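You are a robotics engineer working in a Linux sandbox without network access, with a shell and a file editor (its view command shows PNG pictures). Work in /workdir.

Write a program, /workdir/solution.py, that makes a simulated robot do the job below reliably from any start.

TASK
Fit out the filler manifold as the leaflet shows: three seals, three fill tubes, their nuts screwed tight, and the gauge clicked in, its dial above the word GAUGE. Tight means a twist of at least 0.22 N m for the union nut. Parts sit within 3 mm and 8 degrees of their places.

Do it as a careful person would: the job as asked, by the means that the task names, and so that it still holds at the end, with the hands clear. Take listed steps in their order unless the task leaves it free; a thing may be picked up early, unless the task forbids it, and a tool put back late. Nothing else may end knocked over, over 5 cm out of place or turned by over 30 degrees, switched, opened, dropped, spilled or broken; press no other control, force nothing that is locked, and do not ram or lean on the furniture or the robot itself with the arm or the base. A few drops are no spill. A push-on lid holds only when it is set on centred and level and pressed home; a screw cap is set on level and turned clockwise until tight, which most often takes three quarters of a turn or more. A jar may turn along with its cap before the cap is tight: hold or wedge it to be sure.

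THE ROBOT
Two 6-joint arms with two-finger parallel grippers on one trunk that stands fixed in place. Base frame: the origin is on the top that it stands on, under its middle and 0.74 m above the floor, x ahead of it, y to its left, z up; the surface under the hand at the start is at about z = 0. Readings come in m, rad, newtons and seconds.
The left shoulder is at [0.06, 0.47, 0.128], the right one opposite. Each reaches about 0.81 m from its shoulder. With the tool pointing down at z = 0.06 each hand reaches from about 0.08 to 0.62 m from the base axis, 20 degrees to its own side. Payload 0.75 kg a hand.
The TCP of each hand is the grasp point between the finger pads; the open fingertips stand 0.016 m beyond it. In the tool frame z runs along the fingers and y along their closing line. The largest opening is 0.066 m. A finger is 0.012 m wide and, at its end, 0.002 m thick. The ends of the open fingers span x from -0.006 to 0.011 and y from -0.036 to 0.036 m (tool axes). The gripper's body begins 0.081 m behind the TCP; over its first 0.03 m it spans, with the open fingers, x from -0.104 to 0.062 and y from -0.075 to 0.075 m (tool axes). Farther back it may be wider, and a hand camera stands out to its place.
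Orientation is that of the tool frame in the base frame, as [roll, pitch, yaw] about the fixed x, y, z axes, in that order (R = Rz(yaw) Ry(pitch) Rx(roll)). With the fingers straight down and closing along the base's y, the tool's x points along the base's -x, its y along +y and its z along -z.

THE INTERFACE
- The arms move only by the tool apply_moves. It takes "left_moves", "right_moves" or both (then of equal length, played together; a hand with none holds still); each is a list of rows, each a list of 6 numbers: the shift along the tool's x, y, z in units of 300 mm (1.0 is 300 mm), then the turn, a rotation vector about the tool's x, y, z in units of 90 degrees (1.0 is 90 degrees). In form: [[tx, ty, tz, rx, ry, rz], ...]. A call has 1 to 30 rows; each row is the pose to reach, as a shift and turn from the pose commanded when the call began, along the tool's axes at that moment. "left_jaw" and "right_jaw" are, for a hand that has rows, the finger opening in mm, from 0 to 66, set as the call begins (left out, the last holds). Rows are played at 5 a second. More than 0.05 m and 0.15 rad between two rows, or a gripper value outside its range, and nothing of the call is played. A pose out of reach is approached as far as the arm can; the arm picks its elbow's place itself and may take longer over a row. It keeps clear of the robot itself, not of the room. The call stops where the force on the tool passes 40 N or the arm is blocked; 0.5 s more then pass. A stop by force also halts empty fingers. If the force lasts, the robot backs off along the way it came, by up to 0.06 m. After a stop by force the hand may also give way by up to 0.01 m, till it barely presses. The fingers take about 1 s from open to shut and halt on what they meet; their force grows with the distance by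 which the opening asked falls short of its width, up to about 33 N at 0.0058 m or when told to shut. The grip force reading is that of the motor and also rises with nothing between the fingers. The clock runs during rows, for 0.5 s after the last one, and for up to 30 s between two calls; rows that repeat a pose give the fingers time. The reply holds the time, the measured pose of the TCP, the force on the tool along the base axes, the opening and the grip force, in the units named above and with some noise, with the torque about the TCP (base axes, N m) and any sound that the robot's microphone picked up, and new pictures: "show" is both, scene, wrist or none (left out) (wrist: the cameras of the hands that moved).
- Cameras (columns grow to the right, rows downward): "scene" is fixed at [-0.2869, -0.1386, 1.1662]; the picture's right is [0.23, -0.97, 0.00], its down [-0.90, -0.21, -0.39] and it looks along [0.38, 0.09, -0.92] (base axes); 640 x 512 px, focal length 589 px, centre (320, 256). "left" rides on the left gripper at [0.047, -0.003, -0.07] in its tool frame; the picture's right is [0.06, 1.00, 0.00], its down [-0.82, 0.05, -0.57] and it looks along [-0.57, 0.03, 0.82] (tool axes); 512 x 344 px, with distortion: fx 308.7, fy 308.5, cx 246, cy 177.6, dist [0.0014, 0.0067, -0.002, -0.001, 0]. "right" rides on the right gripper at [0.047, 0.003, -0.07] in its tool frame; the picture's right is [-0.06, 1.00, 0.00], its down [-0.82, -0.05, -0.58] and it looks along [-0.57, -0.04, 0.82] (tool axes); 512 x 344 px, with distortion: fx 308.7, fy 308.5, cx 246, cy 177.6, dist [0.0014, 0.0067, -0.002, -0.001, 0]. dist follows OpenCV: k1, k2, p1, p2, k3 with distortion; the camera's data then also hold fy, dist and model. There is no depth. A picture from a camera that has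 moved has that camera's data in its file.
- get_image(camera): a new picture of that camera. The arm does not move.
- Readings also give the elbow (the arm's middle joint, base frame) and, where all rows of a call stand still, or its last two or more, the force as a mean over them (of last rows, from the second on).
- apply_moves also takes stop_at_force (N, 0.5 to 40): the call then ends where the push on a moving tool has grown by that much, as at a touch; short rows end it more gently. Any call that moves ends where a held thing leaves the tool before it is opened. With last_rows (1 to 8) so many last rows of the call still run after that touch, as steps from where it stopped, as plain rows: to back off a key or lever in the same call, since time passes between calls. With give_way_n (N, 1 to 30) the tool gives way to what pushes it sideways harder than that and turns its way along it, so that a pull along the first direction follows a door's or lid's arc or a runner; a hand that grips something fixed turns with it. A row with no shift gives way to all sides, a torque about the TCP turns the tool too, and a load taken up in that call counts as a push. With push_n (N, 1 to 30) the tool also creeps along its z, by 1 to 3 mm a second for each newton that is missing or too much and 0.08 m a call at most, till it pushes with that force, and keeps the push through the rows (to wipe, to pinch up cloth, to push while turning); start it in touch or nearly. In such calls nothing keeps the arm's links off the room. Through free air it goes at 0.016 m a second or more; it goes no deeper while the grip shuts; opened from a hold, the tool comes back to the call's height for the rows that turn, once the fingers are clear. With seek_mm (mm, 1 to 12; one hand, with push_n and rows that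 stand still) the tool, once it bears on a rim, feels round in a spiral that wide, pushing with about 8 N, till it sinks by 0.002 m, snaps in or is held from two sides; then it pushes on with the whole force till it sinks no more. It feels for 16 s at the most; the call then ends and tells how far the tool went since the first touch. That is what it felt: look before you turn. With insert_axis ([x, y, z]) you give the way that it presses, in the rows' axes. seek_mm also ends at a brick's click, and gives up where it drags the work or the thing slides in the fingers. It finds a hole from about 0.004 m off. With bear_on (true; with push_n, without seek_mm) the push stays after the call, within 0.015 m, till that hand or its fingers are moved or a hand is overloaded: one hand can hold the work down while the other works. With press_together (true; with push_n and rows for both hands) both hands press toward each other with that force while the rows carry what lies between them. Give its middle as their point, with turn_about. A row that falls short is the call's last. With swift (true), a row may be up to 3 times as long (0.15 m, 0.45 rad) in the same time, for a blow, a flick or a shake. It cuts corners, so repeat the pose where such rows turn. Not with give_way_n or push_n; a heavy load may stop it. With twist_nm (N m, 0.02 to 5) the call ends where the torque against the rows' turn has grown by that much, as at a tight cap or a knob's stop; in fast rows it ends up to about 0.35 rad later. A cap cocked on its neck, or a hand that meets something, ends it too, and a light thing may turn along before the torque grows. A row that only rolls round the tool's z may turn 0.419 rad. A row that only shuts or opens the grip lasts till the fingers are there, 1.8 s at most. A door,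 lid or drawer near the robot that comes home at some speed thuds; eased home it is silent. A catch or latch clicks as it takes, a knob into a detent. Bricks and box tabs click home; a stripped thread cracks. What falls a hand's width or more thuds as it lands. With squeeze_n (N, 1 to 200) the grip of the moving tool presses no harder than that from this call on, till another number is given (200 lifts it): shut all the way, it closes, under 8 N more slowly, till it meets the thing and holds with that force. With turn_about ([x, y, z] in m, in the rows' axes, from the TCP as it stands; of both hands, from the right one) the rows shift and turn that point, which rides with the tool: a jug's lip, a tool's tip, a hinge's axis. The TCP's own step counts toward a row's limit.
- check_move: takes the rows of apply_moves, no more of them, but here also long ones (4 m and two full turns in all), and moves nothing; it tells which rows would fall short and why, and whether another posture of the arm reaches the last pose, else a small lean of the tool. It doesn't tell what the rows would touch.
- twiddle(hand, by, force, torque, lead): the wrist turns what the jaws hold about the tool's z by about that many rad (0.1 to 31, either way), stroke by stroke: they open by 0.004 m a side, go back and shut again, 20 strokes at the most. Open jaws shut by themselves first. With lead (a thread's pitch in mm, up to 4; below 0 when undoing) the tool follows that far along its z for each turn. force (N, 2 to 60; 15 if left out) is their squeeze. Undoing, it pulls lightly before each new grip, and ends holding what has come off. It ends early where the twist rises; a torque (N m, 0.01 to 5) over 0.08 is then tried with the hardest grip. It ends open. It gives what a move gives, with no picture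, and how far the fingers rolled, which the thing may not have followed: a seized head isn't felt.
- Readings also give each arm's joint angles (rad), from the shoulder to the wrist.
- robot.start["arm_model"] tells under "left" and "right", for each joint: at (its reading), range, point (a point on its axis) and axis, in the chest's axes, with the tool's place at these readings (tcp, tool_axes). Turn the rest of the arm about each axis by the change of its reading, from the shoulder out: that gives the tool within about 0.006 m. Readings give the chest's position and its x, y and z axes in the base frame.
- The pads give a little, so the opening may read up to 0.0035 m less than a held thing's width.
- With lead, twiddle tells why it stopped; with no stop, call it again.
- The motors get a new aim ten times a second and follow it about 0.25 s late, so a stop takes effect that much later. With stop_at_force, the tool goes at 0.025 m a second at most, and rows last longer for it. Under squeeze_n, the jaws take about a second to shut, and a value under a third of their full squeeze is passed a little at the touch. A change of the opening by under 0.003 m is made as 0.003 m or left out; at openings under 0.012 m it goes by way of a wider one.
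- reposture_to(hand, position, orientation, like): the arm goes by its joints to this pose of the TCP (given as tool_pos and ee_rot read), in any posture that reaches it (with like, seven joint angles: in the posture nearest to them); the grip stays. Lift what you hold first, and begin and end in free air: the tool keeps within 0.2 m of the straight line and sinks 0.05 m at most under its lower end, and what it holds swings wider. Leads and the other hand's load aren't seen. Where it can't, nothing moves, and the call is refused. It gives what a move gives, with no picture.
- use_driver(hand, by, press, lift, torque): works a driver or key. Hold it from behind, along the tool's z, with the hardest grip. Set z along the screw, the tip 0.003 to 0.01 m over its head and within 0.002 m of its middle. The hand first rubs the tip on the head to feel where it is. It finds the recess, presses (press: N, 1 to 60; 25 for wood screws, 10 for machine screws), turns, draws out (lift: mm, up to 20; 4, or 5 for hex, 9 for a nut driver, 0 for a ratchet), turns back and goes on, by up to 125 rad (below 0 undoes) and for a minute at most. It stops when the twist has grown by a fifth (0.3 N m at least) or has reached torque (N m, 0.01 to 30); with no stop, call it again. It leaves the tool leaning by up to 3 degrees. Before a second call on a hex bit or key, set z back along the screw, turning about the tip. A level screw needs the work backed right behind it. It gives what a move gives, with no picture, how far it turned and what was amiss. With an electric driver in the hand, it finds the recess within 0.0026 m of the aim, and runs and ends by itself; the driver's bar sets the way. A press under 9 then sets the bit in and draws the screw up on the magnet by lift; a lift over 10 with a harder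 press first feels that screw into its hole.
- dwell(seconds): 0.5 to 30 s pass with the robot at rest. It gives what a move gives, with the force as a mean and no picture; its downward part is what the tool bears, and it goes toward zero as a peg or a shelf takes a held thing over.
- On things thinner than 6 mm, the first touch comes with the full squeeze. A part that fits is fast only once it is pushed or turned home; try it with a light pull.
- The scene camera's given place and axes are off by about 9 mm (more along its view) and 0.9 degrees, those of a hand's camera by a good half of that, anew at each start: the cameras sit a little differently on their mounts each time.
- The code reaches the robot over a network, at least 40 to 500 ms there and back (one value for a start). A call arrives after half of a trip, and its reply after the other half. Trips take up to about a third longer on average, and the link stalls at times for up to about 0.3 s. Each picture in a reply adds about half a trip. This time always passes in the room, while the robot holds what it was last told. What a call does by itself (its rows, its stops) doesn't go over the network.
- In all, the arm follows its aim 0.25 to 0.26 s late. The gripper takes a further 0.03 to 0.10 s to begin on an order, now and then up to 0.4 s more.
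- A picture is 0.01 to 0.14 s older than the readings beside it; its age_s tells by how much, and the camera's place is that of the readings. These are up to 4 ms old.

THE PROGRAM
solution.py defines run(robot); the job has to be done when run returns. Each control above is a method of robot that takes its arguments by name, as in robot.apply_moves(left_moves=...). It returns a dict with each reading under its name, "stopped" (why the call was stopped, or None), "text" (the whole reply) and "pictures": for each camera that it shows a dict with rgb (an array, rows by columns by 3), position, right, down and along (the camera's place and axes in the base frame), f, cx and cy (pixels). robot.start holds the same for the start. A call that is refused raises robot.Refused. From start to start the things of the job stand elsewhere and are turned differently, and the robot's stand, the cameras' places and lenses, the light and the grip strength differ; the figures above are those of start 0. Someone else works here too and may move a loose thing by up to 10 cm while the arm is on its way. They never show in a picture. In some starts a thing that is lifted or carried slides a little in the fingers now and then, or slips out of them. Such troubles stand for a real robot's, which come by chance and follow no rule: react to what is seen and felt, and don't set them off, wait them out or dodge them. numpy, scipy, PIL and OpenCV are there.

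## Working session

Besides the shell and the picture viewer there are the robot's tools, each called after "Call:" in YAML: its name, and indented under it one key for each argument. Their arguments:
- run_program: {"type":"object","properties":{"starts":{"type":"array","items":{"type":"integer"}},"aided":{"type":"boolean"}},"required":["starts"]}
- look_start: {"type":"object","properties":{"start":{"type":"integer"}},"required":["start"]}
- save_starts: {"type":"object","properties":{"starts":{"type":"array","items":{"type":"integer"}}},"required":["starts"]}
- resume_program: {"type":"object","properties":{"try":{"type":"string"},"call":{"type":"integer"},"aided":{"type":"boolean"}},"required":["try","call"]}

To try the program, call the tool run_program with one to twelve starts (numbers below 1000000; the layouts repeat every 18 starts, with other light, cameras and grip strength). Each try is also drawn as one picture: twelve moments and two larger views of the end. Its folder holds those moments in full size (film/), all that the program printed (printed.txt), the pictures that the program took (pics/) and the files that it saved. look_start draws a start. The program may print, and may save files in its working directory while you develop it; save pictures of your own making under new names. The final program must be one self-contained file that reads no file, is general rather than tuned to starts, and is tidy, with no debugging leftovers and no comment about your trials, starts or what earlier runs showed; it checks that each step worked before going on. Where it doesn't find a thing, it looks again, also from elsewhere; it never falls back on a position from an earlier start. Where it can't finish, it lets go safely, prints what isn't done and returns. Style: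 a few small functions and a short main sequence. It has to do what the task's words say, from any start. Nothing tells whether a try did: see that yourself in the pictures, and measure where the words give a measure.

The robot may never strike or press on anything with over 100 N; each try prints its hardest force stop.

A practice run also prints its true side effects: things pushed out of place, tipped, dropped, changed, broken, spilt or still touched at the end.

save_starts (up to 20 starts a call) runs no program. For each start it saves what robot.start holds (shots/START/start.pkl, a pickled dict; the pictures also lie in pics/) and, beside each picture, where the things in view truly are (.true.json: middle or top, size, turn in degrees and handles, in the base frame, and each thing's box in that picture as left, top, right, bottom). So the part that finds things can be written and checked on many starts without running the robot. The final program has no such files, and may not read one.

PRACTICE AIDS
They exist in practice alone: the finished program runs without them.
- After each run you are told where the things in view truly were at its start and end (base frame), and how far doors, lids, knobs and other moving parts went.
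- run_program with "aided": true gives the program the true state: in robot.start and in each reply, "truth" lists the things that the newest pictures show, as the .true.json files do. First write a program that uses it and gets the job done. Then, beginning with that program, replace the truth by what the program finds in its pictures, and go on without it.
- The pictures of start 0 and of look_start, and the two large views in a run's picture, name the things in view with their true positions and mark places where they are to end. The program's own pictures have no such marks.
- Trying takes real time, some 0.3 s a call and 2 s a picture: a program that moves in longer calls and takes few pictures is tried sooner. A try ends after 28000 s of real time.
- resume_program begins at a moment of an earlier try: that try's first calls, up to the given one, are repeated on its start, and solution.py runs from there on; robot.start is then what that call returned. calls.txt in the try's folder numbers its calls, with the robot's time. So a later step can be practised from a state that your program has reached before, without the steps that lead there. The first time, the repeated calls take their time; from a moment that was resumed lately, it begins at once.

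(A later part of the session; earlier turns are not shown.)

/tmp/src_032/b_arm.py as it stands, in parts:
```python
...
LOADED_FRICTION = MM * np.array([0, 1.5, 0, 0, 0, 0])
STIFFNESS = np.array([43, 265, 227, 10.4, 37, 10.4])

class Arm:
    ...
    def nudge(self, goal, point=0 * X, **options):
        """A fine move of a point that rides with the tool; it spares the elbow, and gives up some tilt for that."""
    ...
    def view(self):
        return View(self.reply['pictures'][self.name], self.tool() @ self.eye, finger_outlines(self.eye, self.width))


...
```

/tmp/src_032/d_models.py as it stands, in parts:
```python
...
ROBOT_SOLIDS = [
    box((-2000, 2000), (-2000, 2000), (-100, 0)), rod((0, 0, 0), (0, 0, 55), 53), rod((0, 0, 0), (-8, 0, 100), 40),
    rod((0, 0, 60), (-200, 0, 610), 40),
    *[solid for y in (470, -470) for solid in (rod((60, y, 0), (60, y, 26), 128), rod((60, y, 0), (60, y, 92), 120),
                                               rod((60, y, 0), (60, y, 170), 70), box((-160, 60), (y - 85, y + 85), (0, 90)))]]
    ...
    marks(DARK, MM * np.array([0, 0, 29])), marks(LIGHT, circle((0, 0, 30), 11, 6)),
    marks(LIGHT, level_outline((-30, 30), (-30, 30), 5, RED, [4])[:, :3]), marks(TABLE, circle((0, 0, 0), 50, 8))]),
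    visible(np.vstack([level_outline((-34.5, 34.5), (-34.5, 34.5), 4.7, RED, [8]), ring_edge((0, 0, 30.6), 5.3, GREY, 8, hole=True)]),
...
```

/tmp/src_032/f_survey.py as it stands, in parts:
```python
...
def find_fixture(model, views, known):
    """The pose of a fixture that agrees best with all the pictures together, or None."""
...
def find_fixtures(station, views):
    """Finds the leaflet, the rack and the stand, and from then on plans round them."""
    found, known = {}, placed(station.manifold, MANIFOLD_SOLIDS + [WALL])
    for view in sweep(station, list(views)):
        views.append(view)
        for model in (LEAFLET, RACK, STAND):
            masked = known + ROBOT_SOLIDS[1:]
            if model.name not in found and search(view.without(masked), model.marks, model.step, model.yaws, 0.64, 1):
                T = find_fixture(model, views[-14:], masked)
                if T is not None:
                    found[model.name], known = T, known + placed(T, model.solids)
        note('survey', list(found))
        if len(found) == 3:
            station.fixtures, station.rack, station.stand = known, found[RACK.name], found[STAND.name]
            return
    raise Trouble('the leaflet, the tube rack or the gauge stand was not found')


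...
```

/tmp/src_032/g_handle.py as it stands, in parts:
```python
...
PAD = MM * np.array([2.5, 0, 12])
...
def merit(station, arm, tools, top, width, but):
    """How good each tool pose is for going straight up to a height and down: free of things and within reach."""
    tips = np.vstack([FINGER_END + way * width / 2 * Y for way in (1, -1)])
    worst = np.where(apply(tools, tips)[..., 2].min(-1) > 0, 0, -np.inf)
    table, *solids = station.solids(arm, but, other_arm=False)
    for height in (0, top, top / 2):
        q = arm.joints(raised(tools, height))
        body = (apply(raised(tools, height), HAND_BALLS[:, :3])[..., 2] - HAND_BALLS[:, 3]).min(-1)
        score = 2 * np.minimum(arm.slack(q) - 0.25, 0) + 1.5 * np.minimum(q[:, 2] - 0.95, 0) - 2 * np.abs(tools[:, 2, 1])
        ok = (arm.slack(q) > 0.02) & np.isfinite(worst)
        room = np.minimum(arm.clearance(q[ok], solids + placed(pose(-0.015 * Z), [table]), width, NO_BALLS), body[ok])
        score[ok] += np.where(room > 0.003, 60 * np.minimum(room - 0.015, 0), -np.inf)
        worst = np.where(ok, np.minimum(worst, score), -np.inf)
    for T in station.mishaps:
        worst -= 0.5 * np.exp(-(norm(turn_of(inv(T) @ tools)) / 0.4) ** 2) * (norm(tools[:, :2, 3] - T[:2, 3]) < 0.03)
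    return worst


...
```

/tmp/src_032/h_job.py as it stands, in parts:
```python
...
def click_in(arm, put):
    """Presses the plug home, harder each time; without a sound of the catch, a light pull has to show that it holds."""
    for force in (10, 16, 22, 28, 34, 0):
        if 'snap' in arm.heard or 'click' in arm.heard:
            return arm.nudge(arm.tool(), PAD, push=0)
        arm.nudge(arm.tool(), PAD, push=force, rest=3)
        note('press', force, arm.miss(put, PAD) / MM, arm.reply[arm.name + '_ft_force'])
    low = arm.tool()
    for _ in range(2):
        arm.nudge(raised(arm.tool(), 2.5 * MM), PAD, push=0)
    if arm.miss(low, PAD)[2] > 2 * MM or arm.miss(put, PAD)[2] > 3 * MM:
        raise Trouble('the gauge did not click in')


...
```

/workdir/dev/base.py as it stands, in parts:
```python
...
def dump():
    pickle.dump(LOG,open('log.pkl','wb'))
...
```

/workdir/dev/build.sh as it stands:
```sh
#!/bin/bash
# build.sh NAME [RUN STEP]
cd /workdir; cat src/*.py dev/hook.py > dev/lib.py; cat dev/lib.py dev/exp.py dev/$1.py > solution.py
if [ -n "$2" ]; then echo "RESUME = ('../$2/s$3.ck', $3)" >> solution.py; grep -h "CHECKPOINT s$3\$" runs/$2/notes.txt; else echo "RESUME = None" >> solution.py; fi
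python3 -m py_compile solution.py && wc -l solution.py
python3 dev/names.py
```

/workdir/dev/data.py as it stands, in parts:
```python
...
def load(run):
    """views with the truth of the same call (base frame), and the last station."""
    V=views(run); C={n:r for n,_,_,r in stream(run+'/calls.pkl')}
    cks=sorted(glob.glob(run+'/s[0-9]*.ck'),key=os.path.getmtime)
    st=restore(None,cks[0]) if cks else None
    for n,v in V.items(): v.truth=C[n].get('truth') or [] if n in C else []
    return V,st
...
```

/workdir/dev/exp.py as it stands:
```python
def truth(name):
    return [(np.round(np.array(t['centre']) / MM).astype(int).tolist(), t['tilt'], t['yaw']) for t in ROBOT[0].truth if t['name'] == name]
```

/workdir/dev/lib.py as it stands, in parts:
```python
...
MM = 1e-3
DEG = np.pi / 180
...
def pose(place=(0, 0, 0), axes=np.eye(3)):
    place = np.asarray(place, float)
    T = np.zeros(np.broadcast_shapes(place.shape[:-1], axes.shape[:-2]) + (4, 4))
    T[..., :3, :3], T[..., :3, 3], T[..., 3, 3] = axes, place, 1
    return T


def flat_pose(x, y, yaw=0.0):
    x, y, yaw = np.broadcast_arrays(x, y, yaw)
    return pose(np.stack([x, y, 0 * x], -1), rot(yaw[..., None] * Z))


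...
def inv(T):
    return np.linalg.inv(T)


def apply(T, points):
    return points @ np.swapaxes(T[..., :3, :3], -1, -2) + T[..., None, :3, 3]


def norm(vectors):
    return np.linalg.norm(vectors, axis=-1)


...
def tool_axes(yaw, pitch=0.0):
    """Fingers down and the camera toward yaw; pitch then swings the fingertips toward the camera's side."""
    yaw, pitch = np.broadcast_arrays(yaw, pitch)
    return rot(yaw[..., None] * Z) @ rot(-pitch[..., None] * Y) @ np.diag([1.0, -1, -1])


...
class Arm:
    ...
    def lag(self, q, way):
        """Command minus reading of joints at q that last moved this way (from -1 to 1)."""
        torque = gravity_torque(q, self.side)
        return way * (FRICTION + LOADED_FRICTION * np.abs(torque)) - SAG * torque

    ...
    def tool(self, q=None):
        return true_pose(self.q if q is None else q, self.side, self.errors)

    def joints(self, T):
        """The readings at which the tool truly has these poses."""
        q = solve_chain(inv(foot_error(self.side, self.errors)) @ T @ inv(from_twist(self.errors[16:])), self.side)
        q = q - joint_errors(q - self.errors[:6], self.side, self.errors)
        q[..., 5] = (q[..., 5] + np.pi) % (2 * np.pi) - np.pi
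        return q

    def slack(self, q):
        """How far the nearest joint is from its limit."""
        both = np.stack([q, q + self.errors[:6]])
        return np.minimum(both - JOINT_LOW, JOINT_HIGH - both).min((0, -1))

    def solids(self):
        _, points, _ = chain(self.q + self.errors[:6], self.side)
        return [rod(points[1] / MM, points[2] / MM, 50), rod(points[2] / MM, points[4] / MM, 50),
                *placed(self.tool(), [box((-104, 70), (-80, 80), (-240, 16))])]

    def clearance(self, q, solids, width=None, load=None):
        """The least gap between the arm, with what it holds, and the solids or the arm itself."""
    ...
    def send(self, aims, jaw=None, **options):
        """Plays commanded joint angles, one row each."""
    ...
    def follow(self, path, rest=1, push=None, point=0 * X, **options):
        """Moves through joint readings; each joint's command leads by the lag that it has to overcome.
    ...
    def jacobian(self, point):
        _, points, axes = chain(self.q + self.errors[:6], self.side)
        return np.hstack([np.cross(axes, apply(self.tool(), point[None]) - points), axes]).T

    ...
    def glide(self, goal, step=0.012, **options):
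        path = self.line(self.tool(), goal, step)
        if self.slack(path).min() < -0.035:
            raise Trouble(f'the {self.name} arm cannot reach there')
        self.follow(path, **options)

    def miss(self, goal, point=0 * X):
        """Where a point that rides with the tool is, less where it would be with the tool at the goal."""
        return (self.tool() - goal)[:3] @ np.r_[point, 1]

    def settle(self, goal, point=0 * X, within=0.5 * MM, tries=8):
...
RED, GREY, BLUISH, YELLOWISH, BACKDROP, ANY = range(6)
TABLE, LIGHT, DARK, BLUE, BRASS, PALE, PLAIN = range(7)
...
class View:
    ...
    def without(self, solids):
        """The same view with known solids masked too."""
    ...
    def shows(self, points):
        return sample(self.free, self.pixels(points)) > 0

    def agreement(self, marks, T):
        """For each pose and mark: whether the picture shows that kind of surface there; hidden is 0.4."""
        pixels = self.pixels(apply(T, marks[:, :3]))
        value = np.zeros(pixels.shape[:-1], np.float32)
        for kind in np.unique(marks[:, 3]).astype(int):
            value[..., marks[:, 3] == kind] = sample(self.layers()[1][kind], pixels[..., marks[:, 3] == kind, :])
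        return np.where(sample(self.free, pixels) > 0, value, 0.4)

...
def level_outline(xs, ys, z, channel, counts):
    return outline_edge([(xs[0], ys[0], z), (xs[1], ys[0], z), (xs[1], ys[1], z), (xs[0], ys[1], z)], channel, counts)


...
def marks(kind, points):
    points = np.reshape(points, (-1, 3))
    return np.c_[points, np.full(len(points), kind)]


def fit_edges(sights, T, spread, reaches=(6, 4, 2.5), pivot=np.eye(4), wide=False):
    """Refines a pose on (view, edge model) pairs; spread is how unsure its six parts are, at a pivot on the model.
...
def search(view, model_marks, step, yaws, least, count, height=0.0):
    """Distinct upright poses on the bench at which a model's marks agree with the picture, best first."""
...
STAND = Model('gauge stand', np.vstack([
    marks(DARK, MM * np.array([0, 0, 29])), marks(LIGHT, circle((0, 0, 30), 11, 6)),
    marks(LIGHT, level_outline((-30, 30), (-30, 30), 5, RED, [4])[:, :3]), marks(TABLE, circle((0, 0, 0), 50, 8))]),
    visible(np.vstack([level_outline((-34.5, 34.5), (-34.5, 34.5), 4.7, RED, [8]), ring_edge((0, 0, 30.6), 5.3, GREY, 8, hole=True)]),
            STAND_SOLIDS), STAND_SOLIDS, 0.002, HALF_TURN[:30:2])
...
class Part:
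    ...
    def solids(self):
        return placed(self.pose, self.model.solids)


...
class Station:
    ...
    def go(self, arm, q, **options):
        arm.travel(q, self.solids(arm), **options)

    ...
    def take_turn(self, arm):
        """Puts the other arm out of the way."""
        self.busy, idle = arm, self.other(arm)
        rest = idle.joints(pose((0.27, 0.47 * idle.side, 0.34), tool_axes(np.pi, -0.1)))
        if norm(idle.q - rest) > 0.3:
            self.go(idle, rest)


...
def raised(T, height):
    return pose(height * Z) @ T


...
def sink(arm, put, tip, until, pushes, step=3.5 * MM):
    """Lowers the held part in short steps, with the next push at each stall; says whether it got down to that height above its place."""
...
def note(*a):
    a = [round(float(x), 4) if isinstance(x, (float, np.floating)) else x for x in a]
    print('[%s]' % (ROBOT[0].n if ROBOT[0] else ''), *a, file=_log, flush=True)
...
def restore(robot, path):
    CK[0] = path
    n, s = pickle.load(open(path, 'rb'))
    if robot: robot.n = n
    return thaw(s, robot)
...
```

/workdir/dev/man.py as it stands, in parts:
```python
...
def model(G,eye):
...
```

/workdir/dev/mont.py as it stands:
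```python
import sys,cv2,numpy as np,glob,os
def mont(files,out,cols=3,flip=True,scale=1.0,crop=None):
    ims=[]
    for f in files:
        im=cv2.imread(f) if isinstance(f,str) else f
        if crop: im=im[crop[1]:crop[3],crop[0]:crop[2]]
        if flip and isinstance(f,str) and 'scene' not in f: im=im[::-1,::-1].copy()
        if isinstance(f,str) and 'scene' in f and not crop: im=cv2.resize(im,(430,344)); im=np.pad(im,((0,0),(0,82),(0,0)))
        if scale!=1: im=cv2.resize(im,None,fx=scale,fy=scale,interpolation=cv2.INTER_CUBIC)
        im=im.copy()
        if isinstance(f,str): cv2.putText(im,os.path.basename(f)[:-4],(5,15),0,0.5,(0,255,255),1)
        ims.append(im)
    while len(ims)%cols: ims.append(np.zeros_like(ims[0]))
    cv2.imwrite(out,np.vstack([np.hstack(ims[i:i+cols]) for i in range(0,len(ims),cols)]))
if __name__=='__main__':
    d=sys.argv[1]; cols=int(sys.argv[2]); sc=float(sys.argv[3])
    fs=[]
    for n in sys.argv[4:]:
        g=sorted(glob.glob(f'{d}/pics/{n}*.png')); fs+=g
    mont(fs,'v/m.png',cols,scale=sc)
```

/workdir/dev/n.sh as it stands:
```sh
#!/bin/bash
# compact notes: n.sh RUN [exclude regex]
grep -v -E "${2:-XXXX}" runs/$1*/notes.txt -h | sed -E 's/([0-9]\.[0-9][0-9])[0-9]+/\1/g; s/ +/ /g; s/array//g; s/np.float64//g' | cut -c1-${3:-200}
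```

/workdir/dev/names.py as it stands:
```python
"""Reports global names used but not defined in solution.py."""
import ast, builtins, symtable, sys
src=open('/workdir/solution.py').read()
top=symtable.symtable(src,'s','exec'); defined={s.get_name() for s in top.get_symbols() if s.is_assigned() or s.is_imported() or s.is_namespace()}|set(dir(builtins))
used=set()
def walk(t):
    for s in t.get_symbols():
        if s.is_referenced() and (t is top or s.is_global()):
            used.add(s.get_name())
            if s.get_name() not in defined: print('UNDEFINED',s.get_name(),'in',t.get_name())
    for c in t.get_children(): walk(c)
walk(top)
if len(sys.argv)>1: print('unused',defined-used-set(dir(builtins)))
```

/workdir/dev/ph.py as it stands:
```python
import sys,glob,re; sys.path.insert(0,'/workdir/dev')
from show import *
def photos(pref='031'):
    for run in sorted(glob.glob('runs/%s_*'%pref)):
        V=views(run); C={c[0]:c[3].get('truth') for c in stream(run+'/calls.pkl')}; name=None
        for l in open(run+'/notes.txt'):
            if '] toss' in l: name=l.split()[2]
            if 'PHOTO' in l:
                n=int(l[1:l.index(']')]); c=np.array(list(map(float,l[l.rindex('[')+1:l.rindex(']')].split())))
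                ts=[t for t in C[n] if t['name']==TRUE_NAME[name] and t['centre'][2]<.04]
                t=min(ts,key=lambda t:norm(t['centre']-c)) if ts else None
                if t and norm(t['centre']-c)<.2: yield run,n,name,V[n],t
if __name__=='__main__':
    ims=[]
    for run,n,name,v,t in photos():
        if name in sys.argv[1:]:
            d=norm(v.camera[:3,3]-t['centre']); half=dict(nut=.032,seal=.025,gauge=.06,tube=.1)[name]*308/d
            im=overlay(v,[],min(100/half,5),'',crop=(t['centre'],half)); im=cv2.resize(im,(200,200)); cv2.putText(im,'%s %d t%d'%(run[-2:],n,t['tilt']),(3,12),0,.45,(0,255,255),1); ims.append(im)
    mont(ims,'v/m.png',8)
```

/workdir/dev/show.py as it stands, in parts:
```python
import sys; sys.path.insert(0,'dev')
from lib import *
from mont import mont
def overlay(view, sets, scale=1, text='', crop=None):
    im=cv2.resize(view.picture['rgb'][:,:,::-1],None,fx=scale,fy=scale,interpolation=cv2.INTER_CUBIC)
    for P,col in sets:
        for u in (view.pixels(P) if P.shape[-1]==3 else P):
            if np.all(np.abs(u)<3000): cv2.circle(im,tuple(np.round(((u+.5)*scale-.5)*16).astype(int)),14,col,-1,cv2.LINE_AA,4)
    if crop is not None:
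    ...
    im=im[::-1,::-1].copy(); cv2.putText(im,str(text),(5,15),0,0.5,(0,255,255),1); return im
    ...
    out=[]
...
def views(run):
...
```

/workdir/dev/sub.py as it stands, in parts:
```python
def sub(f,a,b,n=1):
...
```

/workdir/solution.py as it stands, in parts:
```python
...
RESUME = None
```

```bash
cd /workdir && cat > dev/stiff.py <<'E'
@harness
def run(robot):
    station = restore(robot, RESUME[0]); arm = station.right; station.take_turn(arm)
    TIP = MM * np.array([3, 0, 16])
    out = []
    spots = [(0.16, -0.23), (0.2, -0.22), (0.12, -0.2)]
    for (x, y), yaw, pitch in (((0.14, -0.27), 90, -32), ((0.14, -0.27), 150, 30), ((0.14, -0.27), 0, -25), ((0.14, -0.27), 100, 0)):
        touch = pose((x, y, 0), tool_axes(yaw * DEG, pitch * DEG)) @ pose(-TIP)
        q = arm.joints(raised(touch, 0.04))
        note('posture', q, arm.slack(q), arm.clearance(q, station.solids(arm)))
        if arm.slack(q) < 0.02 or arm.clearance(q, station.solids(arm)) < 0.01: continue
        station.go(arm, q, jaw=0)
        arm.glide(raised(touch, 0.008)); arm.settle(raised(touch, 0.004), TIP)
        sink(arm, touch, TIP, -0.004, (0, 1, 2))
        q0 = arm.q
        for k4, k5 in ((10.4, 37), (25, 37), (60, 37), (25, 80), (25, 20)):
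            K = np.array([43, 265, 227, k4, k5, 10.4])
            for _ in range(2): arm.follow(q0[None], push=2, point=TIP)
            qa = arm.q; fa = np.array(arm.reply['right_ft_force'])
            arm.send(np.tile(q0 + arm.lag(q0, 0) - 16 * arm.jacobian(TIP)[2] / K, (4, 1)))
            note('K', k4, k5, 'dq', ((arm.q - q0) / MM).round(0), 'e', ((arm.aim - arm.lag(q0, 0) - arm.q) / MM).round(0), 'F', arm.reply['right_ft_force'], 'tip', (arm.miss(arm.tool(q0), TIP) / MM).round(1))
            out.append((q0, arm.q, arm.aim - arm.lag(q0, 0), arm.jacobian(TIP), arm.reply['right_ft_force'], arm.reply['right_wrist_torque']))
        arm.glide(raised(touch, 0.05))
    pickle.dump(out, open('out.pkl', 'wb'))
E
dev/build.sh stiff 032_start54 14
```

```text
[587] CHECKPOINT s14
1710 solution.py
```

```bash
cd /workdir && dev/build.sh stiff 032_start55 1
```

```text
[56] CHECKPOINT s1
1710 solution.py
```

Call:
resume_program:
  try: "032_start55"
  call: 56
  aided: true

```text
start 55: the program ran to its end; ended at 236 s after 28 calls; force stops 1, the hardest at 46 N; side effects: none; picture: runs/033_start55/film.png
truly, at the start (base frame, m): tube seal middle [0.011, 0.093, 0.005], turned -125.0 degrees; fill tube middle [0.135, 0.26, 0.089], turned -90.0 degrees; tube seal middle [0.059, 0.063, 0.005], turned 86.0 degrees; fill tube middle [0.2, 0.26, 0.089], turned -90.0 degrees; tube seal middle [0.296, 0.189, 0.005], turned -47.0 degrees; fill tube middle [0.265, 0.26, 0.089], turned -90.0 degrees; union nut middle [0.246, -0.269, 0.012], turned -145.0 degrees; union nut middle [0.139, -0.018, 0.012], turned -118.0 degrees; union nut middle [0.037, -0.169, 0.012], turned 139.0 degrees; pressure gauge middle [0.323, -0.131, 0.012], turned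 -63.0 degrees; leaflet middle [0.514, -0.374, 0.133], turned -89.0 degrees
truly, at the end (base frame, m): tube seal middle [0.011, 0.093, 0.005], turned -125.0 degrees; fill tube middle [0.135, 0.26, 0.089], turned -90.0 degrees; tube seal middle [0.059, 0.063, 0.005], turned 86.0 degrees; fill tube middle [0.2, 0.26, 0.089], turned -90.0 degrees; tube seal middle [0.296, 0.189, 0.005], turned -47.0 degrees; fill tube middle [0.265, 0.26, 0.089], turned -90.0 degrees; union nut middle [0.246, -0.269, 0.012], turned -145.0 degrees; union nut middle [0.139, -0.018, 0.012], turned -118.0 degrees; union nut middle [0.037, -0.169, 0.012], turned 139.0 degrees; pressure gauge middle [0.323, -0.131, 0.012], turned -63.0 degrees; leaflet middle [0.514, -0.374, 0.133], turned -89.0 degrees
topped in row 3 (right hand): the force on the tool passed its limit at 46 N (the readings are from after the stop); the commanded pose is now the measured one
```

```bash
cd /workdir && dev/n.sh 033 'Trace|File|\^' 220 | head -40
```

```text
[57] posture [ 1.33 0.12 2.15 -0.16 1.39 2.96] 0.03 0.00
[57] posture [ 0.70 -0.15 2.49 0.52 1.05 0.89] 0.50 0.03
[65] settle 6 [0.44 0.21 0.04]
[66] sink [-0.31 0.12 3.01] [-4.9, -9.3, 20.8]
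[67] sink [-0.35 0.12 2.96] [-4.9, -12.7, 25.3]
[68] sink [-0.36 0.13 2.98] [-7.2, -10.7, 28.9]
[69] sink [-0.38 0.10 2.98] [-6.9, -11.4, 30.9]
[72] K 10.4 37 dq [ 26. -12. -2. -30. -12. 3.] e [-26. 24. 12. -65. -23. -3.] F [-9.4, 6.1, 32.7] tip [-0.3 -0.3 -0.2]
[75] K 25 37 dq [ 8. -6. 1. -9. -6. 4.] e [ -8. 17. 9. -30. -28. -5.] F [-2.5, -1.9, 28.7] tip [-0.1 -0.2 -0.1]
[78] K 60 37 dq [ 5. -3. 0. -5. -3. -1.] e [ -5. 14. 9. -11. -31. 0.] F [-2.9, -6.7, 30.9] tip [ 0. -0.1 -0.1]
[81] K 25 80 dq [ 2. -1. -1. -3. 0. -3.] e [ -2. 12. 11. -36. -16. 2.] F [-1.5, 0.2, 21.9] tip [-0. -0.1 0.1]
[84] apply_moves TEXT ['stopped in row 3 (right hand): the force on the tool passed its limit at 46 N (the readings are from after the stop); the commanded pose is now the measured one'] stopped in row 3 (right hand): th
 try: main(robot)
 arm.send(np.tile(q0 + arm.lag(q0, 0) - 16 * arm.jacobian(TIP)[2] / K, (4, 1)))
 raise Trouble(f"the {self.name} arm was held up: {self.reply['stopped'] or 'out of reach'}")
<run_path>.Trouble: the right arm was held up: stopped in row 3 (right hand): the force on the tool passed its limit at 46 N (the readings are from after the stop); the commanded pose is now the measured one

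[84] real 18.35 cpu 0.59
```

```bash
cd /workdir && cat > /tmp/b.py <<'E'
import sys,re,glob; sys.path.insert(0,'dev')
from show import *
E,W,J=pickle.load(open('/tmp/ewj.pkl','rb'))
ok=(abs(E[:,:3])<0.025).all(1); E,W,J=E[ok],W[ok],J[ok]; print(len(E),E.std(0)*1e3,W.std(0))
def rob(A,b):
    c=np.linalg.lstsq(A,b,rcond=None)[0]
    for _ in range(10):
        r=A@c-b; s=1.5*np.median(abs(r)); w=1/np.sqrt(1+(r/s)**2); c=np.linalg.lstsq(A*w[:,None],b*w,rcond=None)[0]
    return c,1.5*np.median(abs(A@c-b)),1.5*np.median(abs(b))
tau=np.einsum('nij,ni->nj',J,W)
for j in range(6): print('H1',j,*rob(E,-tau[:,j]))
for lam in (0,.02,.05,.1,.2):
  for s in (1,.3,.1,.03):
    S=np.diag([1,1,1,s,s,s]); Js=S@J
    G=S@np.linalg.inv(Js@Js.transpose(0,2,1)+lam**2*np.eye(6))@Js
    A=(-G[:,:3]*E[:,None]).reshape(-1,6); B=(-G[:,3:]*E[:,None]).reshape(-1,6)
    if lam or s==1: print(lam,s,*rob(A,W[:,:3].ravel()),'|',*rob(B,W[:,3:].ravel()))
E
python3 /tmp/b.py | sed -E 's/([0-9]\.[0-9][0-9])[0-9]+/\1/g; s/ +/ /g'
```

```text
3186 [2.18 8.02 4.88 3.56 4.37 7.19] [3.31 7.77 4.16 0.29 0.16 0.14 ]
H1 0 [35.66 -3.10 9.28 22.47 2.52 -0.88 ] 0.40 0.41
H1 1 [ 12.40 74.52 105.37 4.83 9.03 0.43] 0.76 0.94
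H1 2 [ 24.25 -91.01 241.37 1.41 115.88 -2.03] 1.56 1.67
H1 3 [25.07 -0.11 -8.12 18.40 -5.02 3.45] 0.21 0.21
H1 4 [ 12.47 -113.94 98.31 4.34 97.9 -0.01] 0.72 0.92
H1 5 [-1.66 0.32 0.23 4.25 -0.02 6.42] 0.04 0.04
0 1 [ 27.28 162.58 103.29 -16.65 -10.68 -5.77] 2.71 3.0 | [-7.04 4.31 3.84 -0.66 5.27 2.19] 0.10 0.10
0.02 1 [ 30.67 164.48 106.13 -14.48 -9.51 -6.89] 2.71 3.0 | [-8.36 4.42 4.05 -0.52 5.32 2.32] 0.10 0.10
0.02 0.3 [ 30.94 165.07 107.06 -14.51 -7.95 -7.36] 2.71 3.0 | [-8.93 4.48 4.14 -0.38 5.41 2.43] 0.10 0.10
0.02 0.1 [ 29.87 169.62 114.21 -12.87 5.66 -9.17] 2.69 3.0 | [-12.13 4.93 4.88 0.83 6.29 3.17] 0.10 0.10
0.02 0.03 [ 39.65 182.21 174.88 55.68 109.70 -2.36] 2.75 3.0 | [-14.71 7.13 11.79 11.6 15.68 8.71] 0.10 0.10
0.05 1 [ 36.02 174.08 119.34 -13.33 -3.13 -7.89] 2.68 3.0 | [-10.53 4.86 5.21 -0.46 5.60 2.70] 0.10 0.10
0.05 0.3 [ 33.99 177.01 123.60 -12.96 6.36 -8.50] 2.68 3.0 | [-11.48 5.13 5.75 0.33 6.18 3.17] 0.10 0.10
0.05 0.1 [ 36.17 187.19 157.40 39.21 72.67 -5.14] 2.71 3.0 | [-13.34 6.57 9.82 7.04 11.25 6.41] 0.10 0.10
0.05 0.03 [ 51.78 164.68 275.50 79.21 167.74 4.79] 2.79 3.0 | [-9.38 7.03 44.81 37.88 63.19 28.95] 0.10 0.10
0.1 1 [ 43.54 201.63 157.58 -13.17 16.22 -5.92] 2.70 3.0 | [-4.57 5.60 9.35 -0.17 6.49 3.67] 0.10 0.10
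0.1 0.3 [ 40.88 206.18 171.15 12.76 47.33 -6.14] 2.71 3.0 | [-6.14 6.19 11.48 2.73 8.53 5.14] 0.10 0.10
0.1 0.1 [ 56.10 203.04 260.14 81.24 171.89 2.00] 2.73 3.0 | [-5.69 7.67 25.72 18.63 26.43 14.75] 0.10 0.10
0.1 0.03 [ 60.85 163.76 329.07 91.70 177.01 5.98] 2.82 3.0 | [ 1.04 7.48 156.12 112.69 220.14 92.25] 0.10 0.10
0.2 1 [ 71.10 281.36 289.79 4.47 67.88 -0.72 ] 2.67 3.0 | [ 6.49 5.93 20.96 2.57 11.27 6.38] 0.10 0.10
0.2 0.3 [ 80.27 282.31 329.94 102.31 160.65 1.07] 2.69 3.0 | [ 6.68 7.37 27.32 9.62 18.87 10.90] 0.10 0.10
0.2 0.1 [ 90.54 228.44 417.66 122.83 245.30 0.13] 2.76 3.0 | [11.89 13.55 67.39 47.61 83.56 39.5 ] 0.10 0.10
0.2 0.03 [ 91.21 194.90 434.35 127.01 228.22 -72.41] 2.79 3.0 | [ 95.43 67.61 515.21 412.93 806.06 343.25] 0.10 0.10
```

```bash
cd /workdir && cat > dev/stiff.py <<'E'
@harness
def run(robot):
    station = restore(robot, RESUME[0]); arm = station.right; station.take_turn(arm)
    TIP = MM * np.array([3, 0, 16])
    out = []
    for p, ((x, y), yaw, pitch) in enumerate((((0.14, -0.27), 150, 30), ((0.14, -0.27), 0, -25), ((0.14, -0.27), -90, -32), ((0.14, -0.27), -40, -32), ((0.14, -0.27), 180, 15))):
        touch = pose((x, y, 0), tool_axes(yaw * DEG, pitch * DEG)) @ pose(-TIP)
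        q = arm.joints(raised(touch, 0.04))
        note('posture', q, arm.slack(q), arm.clearance(q, station.solids(arm)))
        if arm.slack(q) < 0.02 or arm.clearance(q, station.solids(arm)) < 0.01: continue
        station.go(arm, q, jaw=0)
        arm.glide(raised(touch, 0.009)); arm.settle(raised(touch, 0.006), TIP)
        sink(arm, touch, TIP, -0.004, (0, 0), step=2 * MM)
        q0 = arm.q
        for v, K in enumerate(((43, 265, 227, 10.4, 80, 10.4), (43, 265, 227, 40, 80, 10.4), (43, 265, 227, 40, 200, 10.4), (43, 120, 120, 40, 80, 10.4))):
            for s in (0, 5, 10, 15):
                arm.send(np.tile(q0 + arm.lag(q0, 0) - s * arm.jacobian(TIP)[2] / K, (4, 1)))
                out.append((p, v, s, q0, arm.q, arm.aim - arm.lag(q0, 0), arm.jacobian(0 * X), np.r_[arm.reply['right_ft_force'], arm.reply['right_wrist_torque']]))
                if norm(arm.reply['right_ft_force']) > 28: break
            pickle.dump(out, open('out.pkl', 'wb'))
        arm.glide(raised(touch, 0.05))
E
dev/build.sh stiff 032_start55 1
```

```text
[56] CHECKPOINT s1
1707 solution.py
```

Call:
resume_program:
  try: "032_start55"
  call: 56
  aided: true

```text
start 55: the program ran to its end; ended at 280 s after 54 calls; force stops 0; side effects: none; picture: runs/034_start55/film.png
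truly, at the start (base frame, m): tube seal middle [0.011, 0.093, 0.005], turned -125.0 degrees; fill tube middle [0.135, 0.26, 0.089], turned -90.0 degrees; tube seal middle [0.059, 0.063, 0.005], turned 86.0 degrees; fill tube middle [0.2, 0.26, 0.089], turned -90.0 degrees; tube seal middle [0.296, 0.189, 0.005], turned -47.0 degrees; fill tube middle [0.265, 0.26, 0.089], turned -90.0 degrees; union nut middle [0.246, -0.269, 0.012], turned -145.0 degrees; union nut middle [0.139, -0.018, 0.012], turned -118.0 degrees; union nut middle [0.037, -0.169, 0.012], turned 139.0 degrees; pressure gauge middle [0.323, -0.131, 0.012], turned -63.0 degrees; leaflet middle [0.514, -0.374, 0.133], turned -89.0 degrees
truly, at the end (base frame, m): tube seal middle [0.011, 0.093, 0.005], turned -125.0 degrees; fill tube middle [0.135, 0.26, 0.089], turned -90.0 degrees; tube seal middle [0.059, 0.063, 0.005], turned 86.0 degrees; fill tube middle [0.2, 0.26, 0.089], turned -90.0 degrees; tube seal middle [0.296, 0.189, 0.005], turned -47.0 degrees; fill tube middle [0.265, 0.26, 0.089], turned -90.0 degrees; union nut middle [0.246, -0.269, 0.012], turned -145.0 degrees; union nut middle [0.139, -0.018, 0.012], turned -118.0 degrees; union nut middle [0.037, -0.169, 0.012], turned 139.0 degrees; pressure gauge middle [0.323, -0.131, 0.012], turned -63.0 degrees; leaflet middle [0.514, -0.374, 0.133], turned -89.0 degrees
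```

```bash
cd /workdir && cat > /tmp/b.py <<'E'
import pickle,numpy as np
np.set_printoptions(precision=1,suppress=True,linewidth=200)
O=pickle.load(open('runs/034_start55/out.pkl','rb'))
for p,v,s,q0,q,aim,J,w in O:
    if v==0 and s==0: print('posture',p,q0.round(2),'lever',(J[2]*100).round(1))
    print(v,s,'dq',((q-q0)*1e3).round(0),'e',((aim-q)*1e3).round(0),'F',w[:3],'M',np.round(w[3:]*100),'tau',(J[:3].T@w[:3]))
E
python3 /tmp/b.py | sed -E 's/ +/ /g; s/\.([] ])/\1/g'
```

```text
posture 0 [ 0.7 -0 2.5 0.6 0.9 0.8] lever [ 0 -19.2 -14.3 5.5 7.2 0 ]
0 0 dq [ 0 -0 -0 -0 0 0] e [ 0 0 0 0 -0 -0] F [-2.7 -2.9 1.6] M [ 8 -13 -10] tau [ 0.3 0.1 1.4 -0.3 0.8 -0 ]
0 5 dq [ 3 1 -2 -5 2 3] e [ -3 3 5 -25 -7 -3] F [-2.4 3.9 6.4] M [ 19 28 -14] tau [ 0.8 -1.3 -1.2 1 0.7 0 ]
0 10 dq [ 9 -2 -3 -11 -0 -5] e [ -9 9 9 -47 -10 4] F [-3.3 6.3 13 ] M [ 29 49 -24] tau [ 1.2 -2.7 -2.5 1.7 1.1 0 ]
0 15 dq [ 18 -4 -6 -24 -2 -4] e [-18 15 15 -64 -13 4] F [-5.7 9.2 20.8] M [ 38 53 -34] tau [ 1.9 -4.2 -3.7 2.7 1.9 0 ]
1 0 dq [-0 -4 -4 -2 -1 -2] e [0 4 4 2 1 2] F [-1.7 -0.4 2.3] M [ 0 -26 1] tau [ 0.3 -0.3 0.3 0.1 0.5 0 ]
1 5 dq [-1 -1 -3 -1 -0 -7] e [ 1 4 6 -6 -5 7] F [1.7 2.2 5.8] M [-4 23 7] tau [-0.1 -1.4 -2 0.6 -0 0 ]
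1 10 dq [ 0 -2 -2 -2 -2 1] e [ -0 9 8 -13 -8 -1] F [ 1.2 0.4 12.4] M [-3 34 11] tau [-0.2 -2.5 -2.3 0.7 0.6 0 ]
1 15 dq [-0 -2 -1 -1 -3 0] e [ 0 13 10 -22 -12 -1] F [ 3.2 4 15.4] M [-3 32 17] tau [-0.3 -3.5 -4.3 1.4 0.3 0 ]
2 0 dq [-2 -1 -2 -1 -0 -5] e [2 1 2 1 0 5] F [-0.2 0.8 0.1] M [ 3 -30 -2] tau [ 0.1 -0.1 -0.2 0.1 -0 0 ]
2 5 dq [-3 -0 -2 -1 -1 -7] e [ 3 4 5 -6 -1 7] F [-0.4 -0.1 5.8] M [-4 -6 7] tau [ 0.1 -1.1 -0.7 0.3 0.5 0 ]
2 10 dq [-3 -1 -0 -0 -2 -4] e [ 3 8 7 -15 -2 4] F [0.3 2.4 7.5] M [6 3 1] tau [ 0.2 -1.6 -1.8 0.8 0.3 0 ]
2 15 dq [-4 1 -2 -0 1 -5] e [ 4 10 11 -23 -7 5] F [-3.3 -0.3 13.4] M [ 25 -3 -24] tau [ 0.6 -2.3 -0.8 0.8 1.6 0 ]
3 0 dq [-3 -0 -1 -1 -1 -1] e [3 0 1 1 1 1] F [ 2.1 -3.1 1.9] M [ 0 9 -4] tau [-0.7 -0.3 -0.1 -0.4 -0.1 -0 ]
3 5 dq [-5 1 -2 0 0 -4] e [ 5 7 7 -8 -5 4] F [ 0.6 1.6 10 ] M [-4 2 5] tau [ 0 -2.1 -2 0.8 0.5 0 ]
3 10 dq [-4 1 -1 0 -0 -4] e [ 4 15 13 -16 -10 4] F [-1.4 0.8 13.8] M [ 18 2 -15] tau [ 0.3 -2.6 -1.7 0.9 1.2 0 ]
3 15 dq [-4 1 -1 1 -0 -4] e [ 4 23 19 -24 -15 4] F [ 3.4 3.9 22.2] M [ 8 39 9] tau [-0.3 -4.8 -5.3 1.7 0.8 0 ]
posture 3 [ 0.7 -0.1 2.6 0.7 0.9 -2.3] lever [ 0 -18.8 -15.3 6 7.2 0 ]
0 0 dq [-1 -0 0 1 1 3] e [ 1 0 -0 -1 -1 -3] F [ 0.5 1.4 -4.2] M [ 6 -13 -19] tau [ 0 0.7 0.1 -0.1 -0.4 0 ]
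0 5 dq [ 6 -2 -2 -10 -1 3] e [ -6 6 5 -21 -4 -3] F [-1.5 5.1 1.2] M [ 22 -3 -20] tau [ 0.7 -0.4 -1 0.8 0.1 0 ]
0 10 dq [ 14 -2 -8 -28 2 1] e [-14 9 14 -33 -11 -1] F [-5.6 7.2 10 ] M [ 29 13 -28] tau [ 1.7 -1.9 -1.6 1.7 1.4 0 ]
0 15 dq [ 17 -4 -7 -32 0 -12] e [-17 15 18 -57 -14 12] F [-3.9 13.7 15.3] M [ 44 60 -21] tau [ 1.9 -3.5 -4.7 2.9 1.1 0 ]
1 0 dq [ 2 -3 -6 -9 1 1] e [-2 3 6 9 -1 -1] F [0.8 1.2 0.6] M [ -3 -29 0] tau [-0.1 -0.3 -0.7 0.2 -0.2 0 ]
1 5 dq [ 1 -1 -3 -6 -4 -1] e [-1 5 6 -2 -1 1] F [3.6 3 4.4] M [-2 13 16] tau [-0.4 -1.3 -2.6 0.7 -0.5 0 ]
1 10 dq [ 1 -1 -3 -6 -4 -1] e [ -1 8 9 -10 -5 1] F [ 1.9 0.4 12.1] M [-6 20 20] tau [-0.3 -2.5 -2.6 0.8 0.5 0 ]
1 15 dq [ 1 -1 -3 -7 -3 -1] e [ -1 11 13 -17 -11 0] F [-0.9 0.1 12.9] M [ 15 -1 -16] tau [ 0.2 -2.4 -1.7 0.8 1.1 0 ]
2 0 dq [ 3 -1 -3 -2 -4 4] e [-3 1 3 2 4 -4] F [ 2.5 -0.4 -0.4] M [-7 3 14] tau [-0.5 -0.1 -0.6 -0.1 -0.5 0 ]
2 5 dq [ 2 -1 -3 -9 -1 3] e [-2 5 6 1 -1 -3] F [0.6 1.7 1.4] M [ 6 -9 0] tau [ 0 -0.4 -0.8 0.3 -0.1 0 ]
2 10 dq [ 1 -2 -2 -9 -2 4] e [-1 9 9 -7 -2 -4] F [-1.2 -0.3 7.4] M [ 12 7 -10] tau [ 0.2 -1.3 -0.7 0.4 0.8 0 ]
2 15 dq [ 2 -1 -3 -10 -1 2] e [ -2 11 13 -14 -5 -2] F [ 1.7 1.8 11.7] M [14 27 -2] tau [-0.2 -2.5 -2.8 0.9 0.4 0 ]
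3 0 dq [ 2 -1 -3 -7 -0 6] e [-2 1 3 7 0 -6] F [-0.3 -0.3 -2.1] M [ -6 -28 0] tau [ 0 0.4 0.5 -0.2 -0.1 -0 ]
3 5 dq [-0 -0 -2 -3 -1 0] e [ 0 8 8 -4 -4 -0] F [0.7 0.3 8.3] M [-6 10 10] tau [-0.1 -1.6 -1.6 0.5 0.5 0 ]
3 10 dq [ 0 0 -1 -3 -2 0] e [ -0 15 14 -13 -8 -0] F [ 1.3 0 18.1] M [ 6 22 1] tau [-0.3 -3.5 -3.2 1.1 1.1 0 ]
3 15 dq [ 0 0 -1 -3 -2 0] e [ -0 23 20 -21 -13 -0] F [ 2.4 3.5 22.1] M [ 1 7 14] tau [-0.2 -4.6 -5.1 1.8 1 0 ]
```

```bash
cd /workdir && cat > /tmp/a.py <<'E'
import sys; sys.path.insert(0,'dev')
from show import *
V=views('runs/032_start63'); T=flat_pose(.1201,-.3405,0.005); ims=[]
for n,v in V.items():
    if n<170 and v.shows(apply(T,STAND.marks[:,:3])).mean()>.9 and len(ims)<12:
        a=v.agreement(STAND.marks,T); print(n,v.name,round(norm(v.camera[:3,3]-T[:3,3]),2),a[:1],a[1:7].mean().round(2),a[7:23].mean().round(2),a[23:].mean().round(2),round(fit_edges([(v,STAND.edges)],T,STAND.spread)[1],2))
        ims.append(cv2.resize(overlay(v,[],1,n,crop=(T[:3,3],90)),(240,240)))
mont(ims,'v/m.png',6)
E
python3 /tmp/a.py
```

```text
12 left 0.69 [0.] 0.8 0.55 0.48 0.86
21 left 0.51 [0.812] 1.0 0.7 0.75 0.94
23 left 0.68 [0.397] 0.98 0.74 0.2 0.71
24 left 0.69 [0.263] 0.96 0.6 0.3 0.8
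57 right 0.49 [1.] 1.0 0.62 0.86 0.92
59 right 0.46 [1.] 1.0 0.45 0.87 0.95
68 right 0.49 [1.] 1.0 0.65 0.86 0.92
91 right 0.41 [1.] 1.0 0.49 0.87 0.92
103 right 0.5 [1.] 1.0 0.66 0.86 0.92
111 right 0.46 [1.] 1.0 0.46 0.87 0.95
112 right 0.53 [1.] 1.0 0.73 0.7 0.92
120 right 0.34 [1.] 1.0 0.52 0.8 0.89
```

View /workdir/v/m.png

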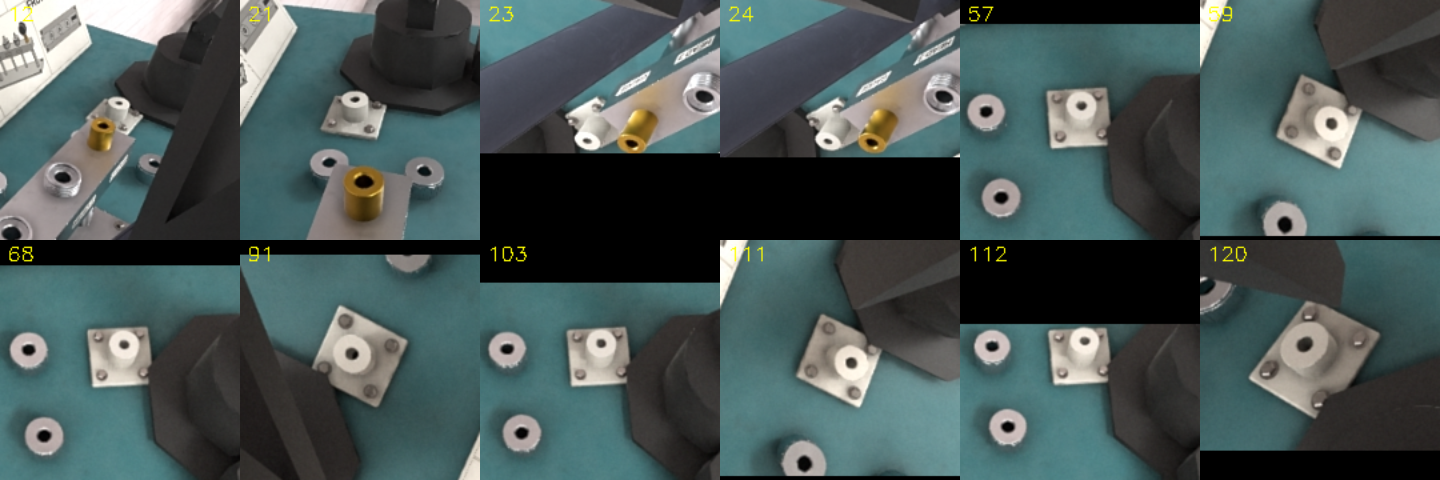

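```bash
cd /workdir && cat > /tmp/p.py <<'E'
import sys; sys.path.insert(0,'/workdir/dev')
from sub import *
sub('b_arm.py','STIFFNESS = np.array([43, 265, 227, 10.4, 37, 10.4])','STIFFNESS = np.array([70, 240, 210, 40, 80, 10])')
sub('f_survey.py','''            masked = known + ROBOT_SOLIDS[1:]
            if model.name not in found and search(view.without(masked), model.marks, model.step, model.yaws, 0.64, 1):
                T = find_fixture(model, views[-14:], masked)
''','''            if model.name not in found and search(view.without(known), model.marks, model.step, model.yaws, 0.64, 1):
                T = find_fixture(model, views[-14:], known)
''')
sub('d_models.py',"marks(LIGHT, level_outline((-30, 30), (-30, 30), 5, RED, [4])[:, :3])","marks(PALE, level_outline((-30, 30), (-30, 30), 5, RED, [4])[:, :3])")
sub('g_handle.py',"[..., 2].min(-1) > 0, 0, -np.inf)","[..., 2].min(-1) > -2.5 * MM, 0, -np.inf)")
sub('h_job.py','''    for force in (10, 16, 22, 28, 34, 0):
        if 'snap' in arm.heard or 'click' in arm.heard:
            return arm.nudge(arm.tool(), PAD, push=0)
        arm.nudge(arm.tool(), PAD, push=force, rest=3)
''','''    for force in (8, 13, 18, 23, 28, 0):
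        if 'snap' in arm.heard or 'click' in arm.heard:
            return arm.nudge(arm.tool(), PAD, push=0)
        arm.nudge(raised(put, arm.miss(put, PAD)[2]), PAD, push=force, rest=3)
''')
E
python3 /tmp/p.py && dev/build.sh full && python3 dev/ph.py nut
```

```text
1700 solution.py
```

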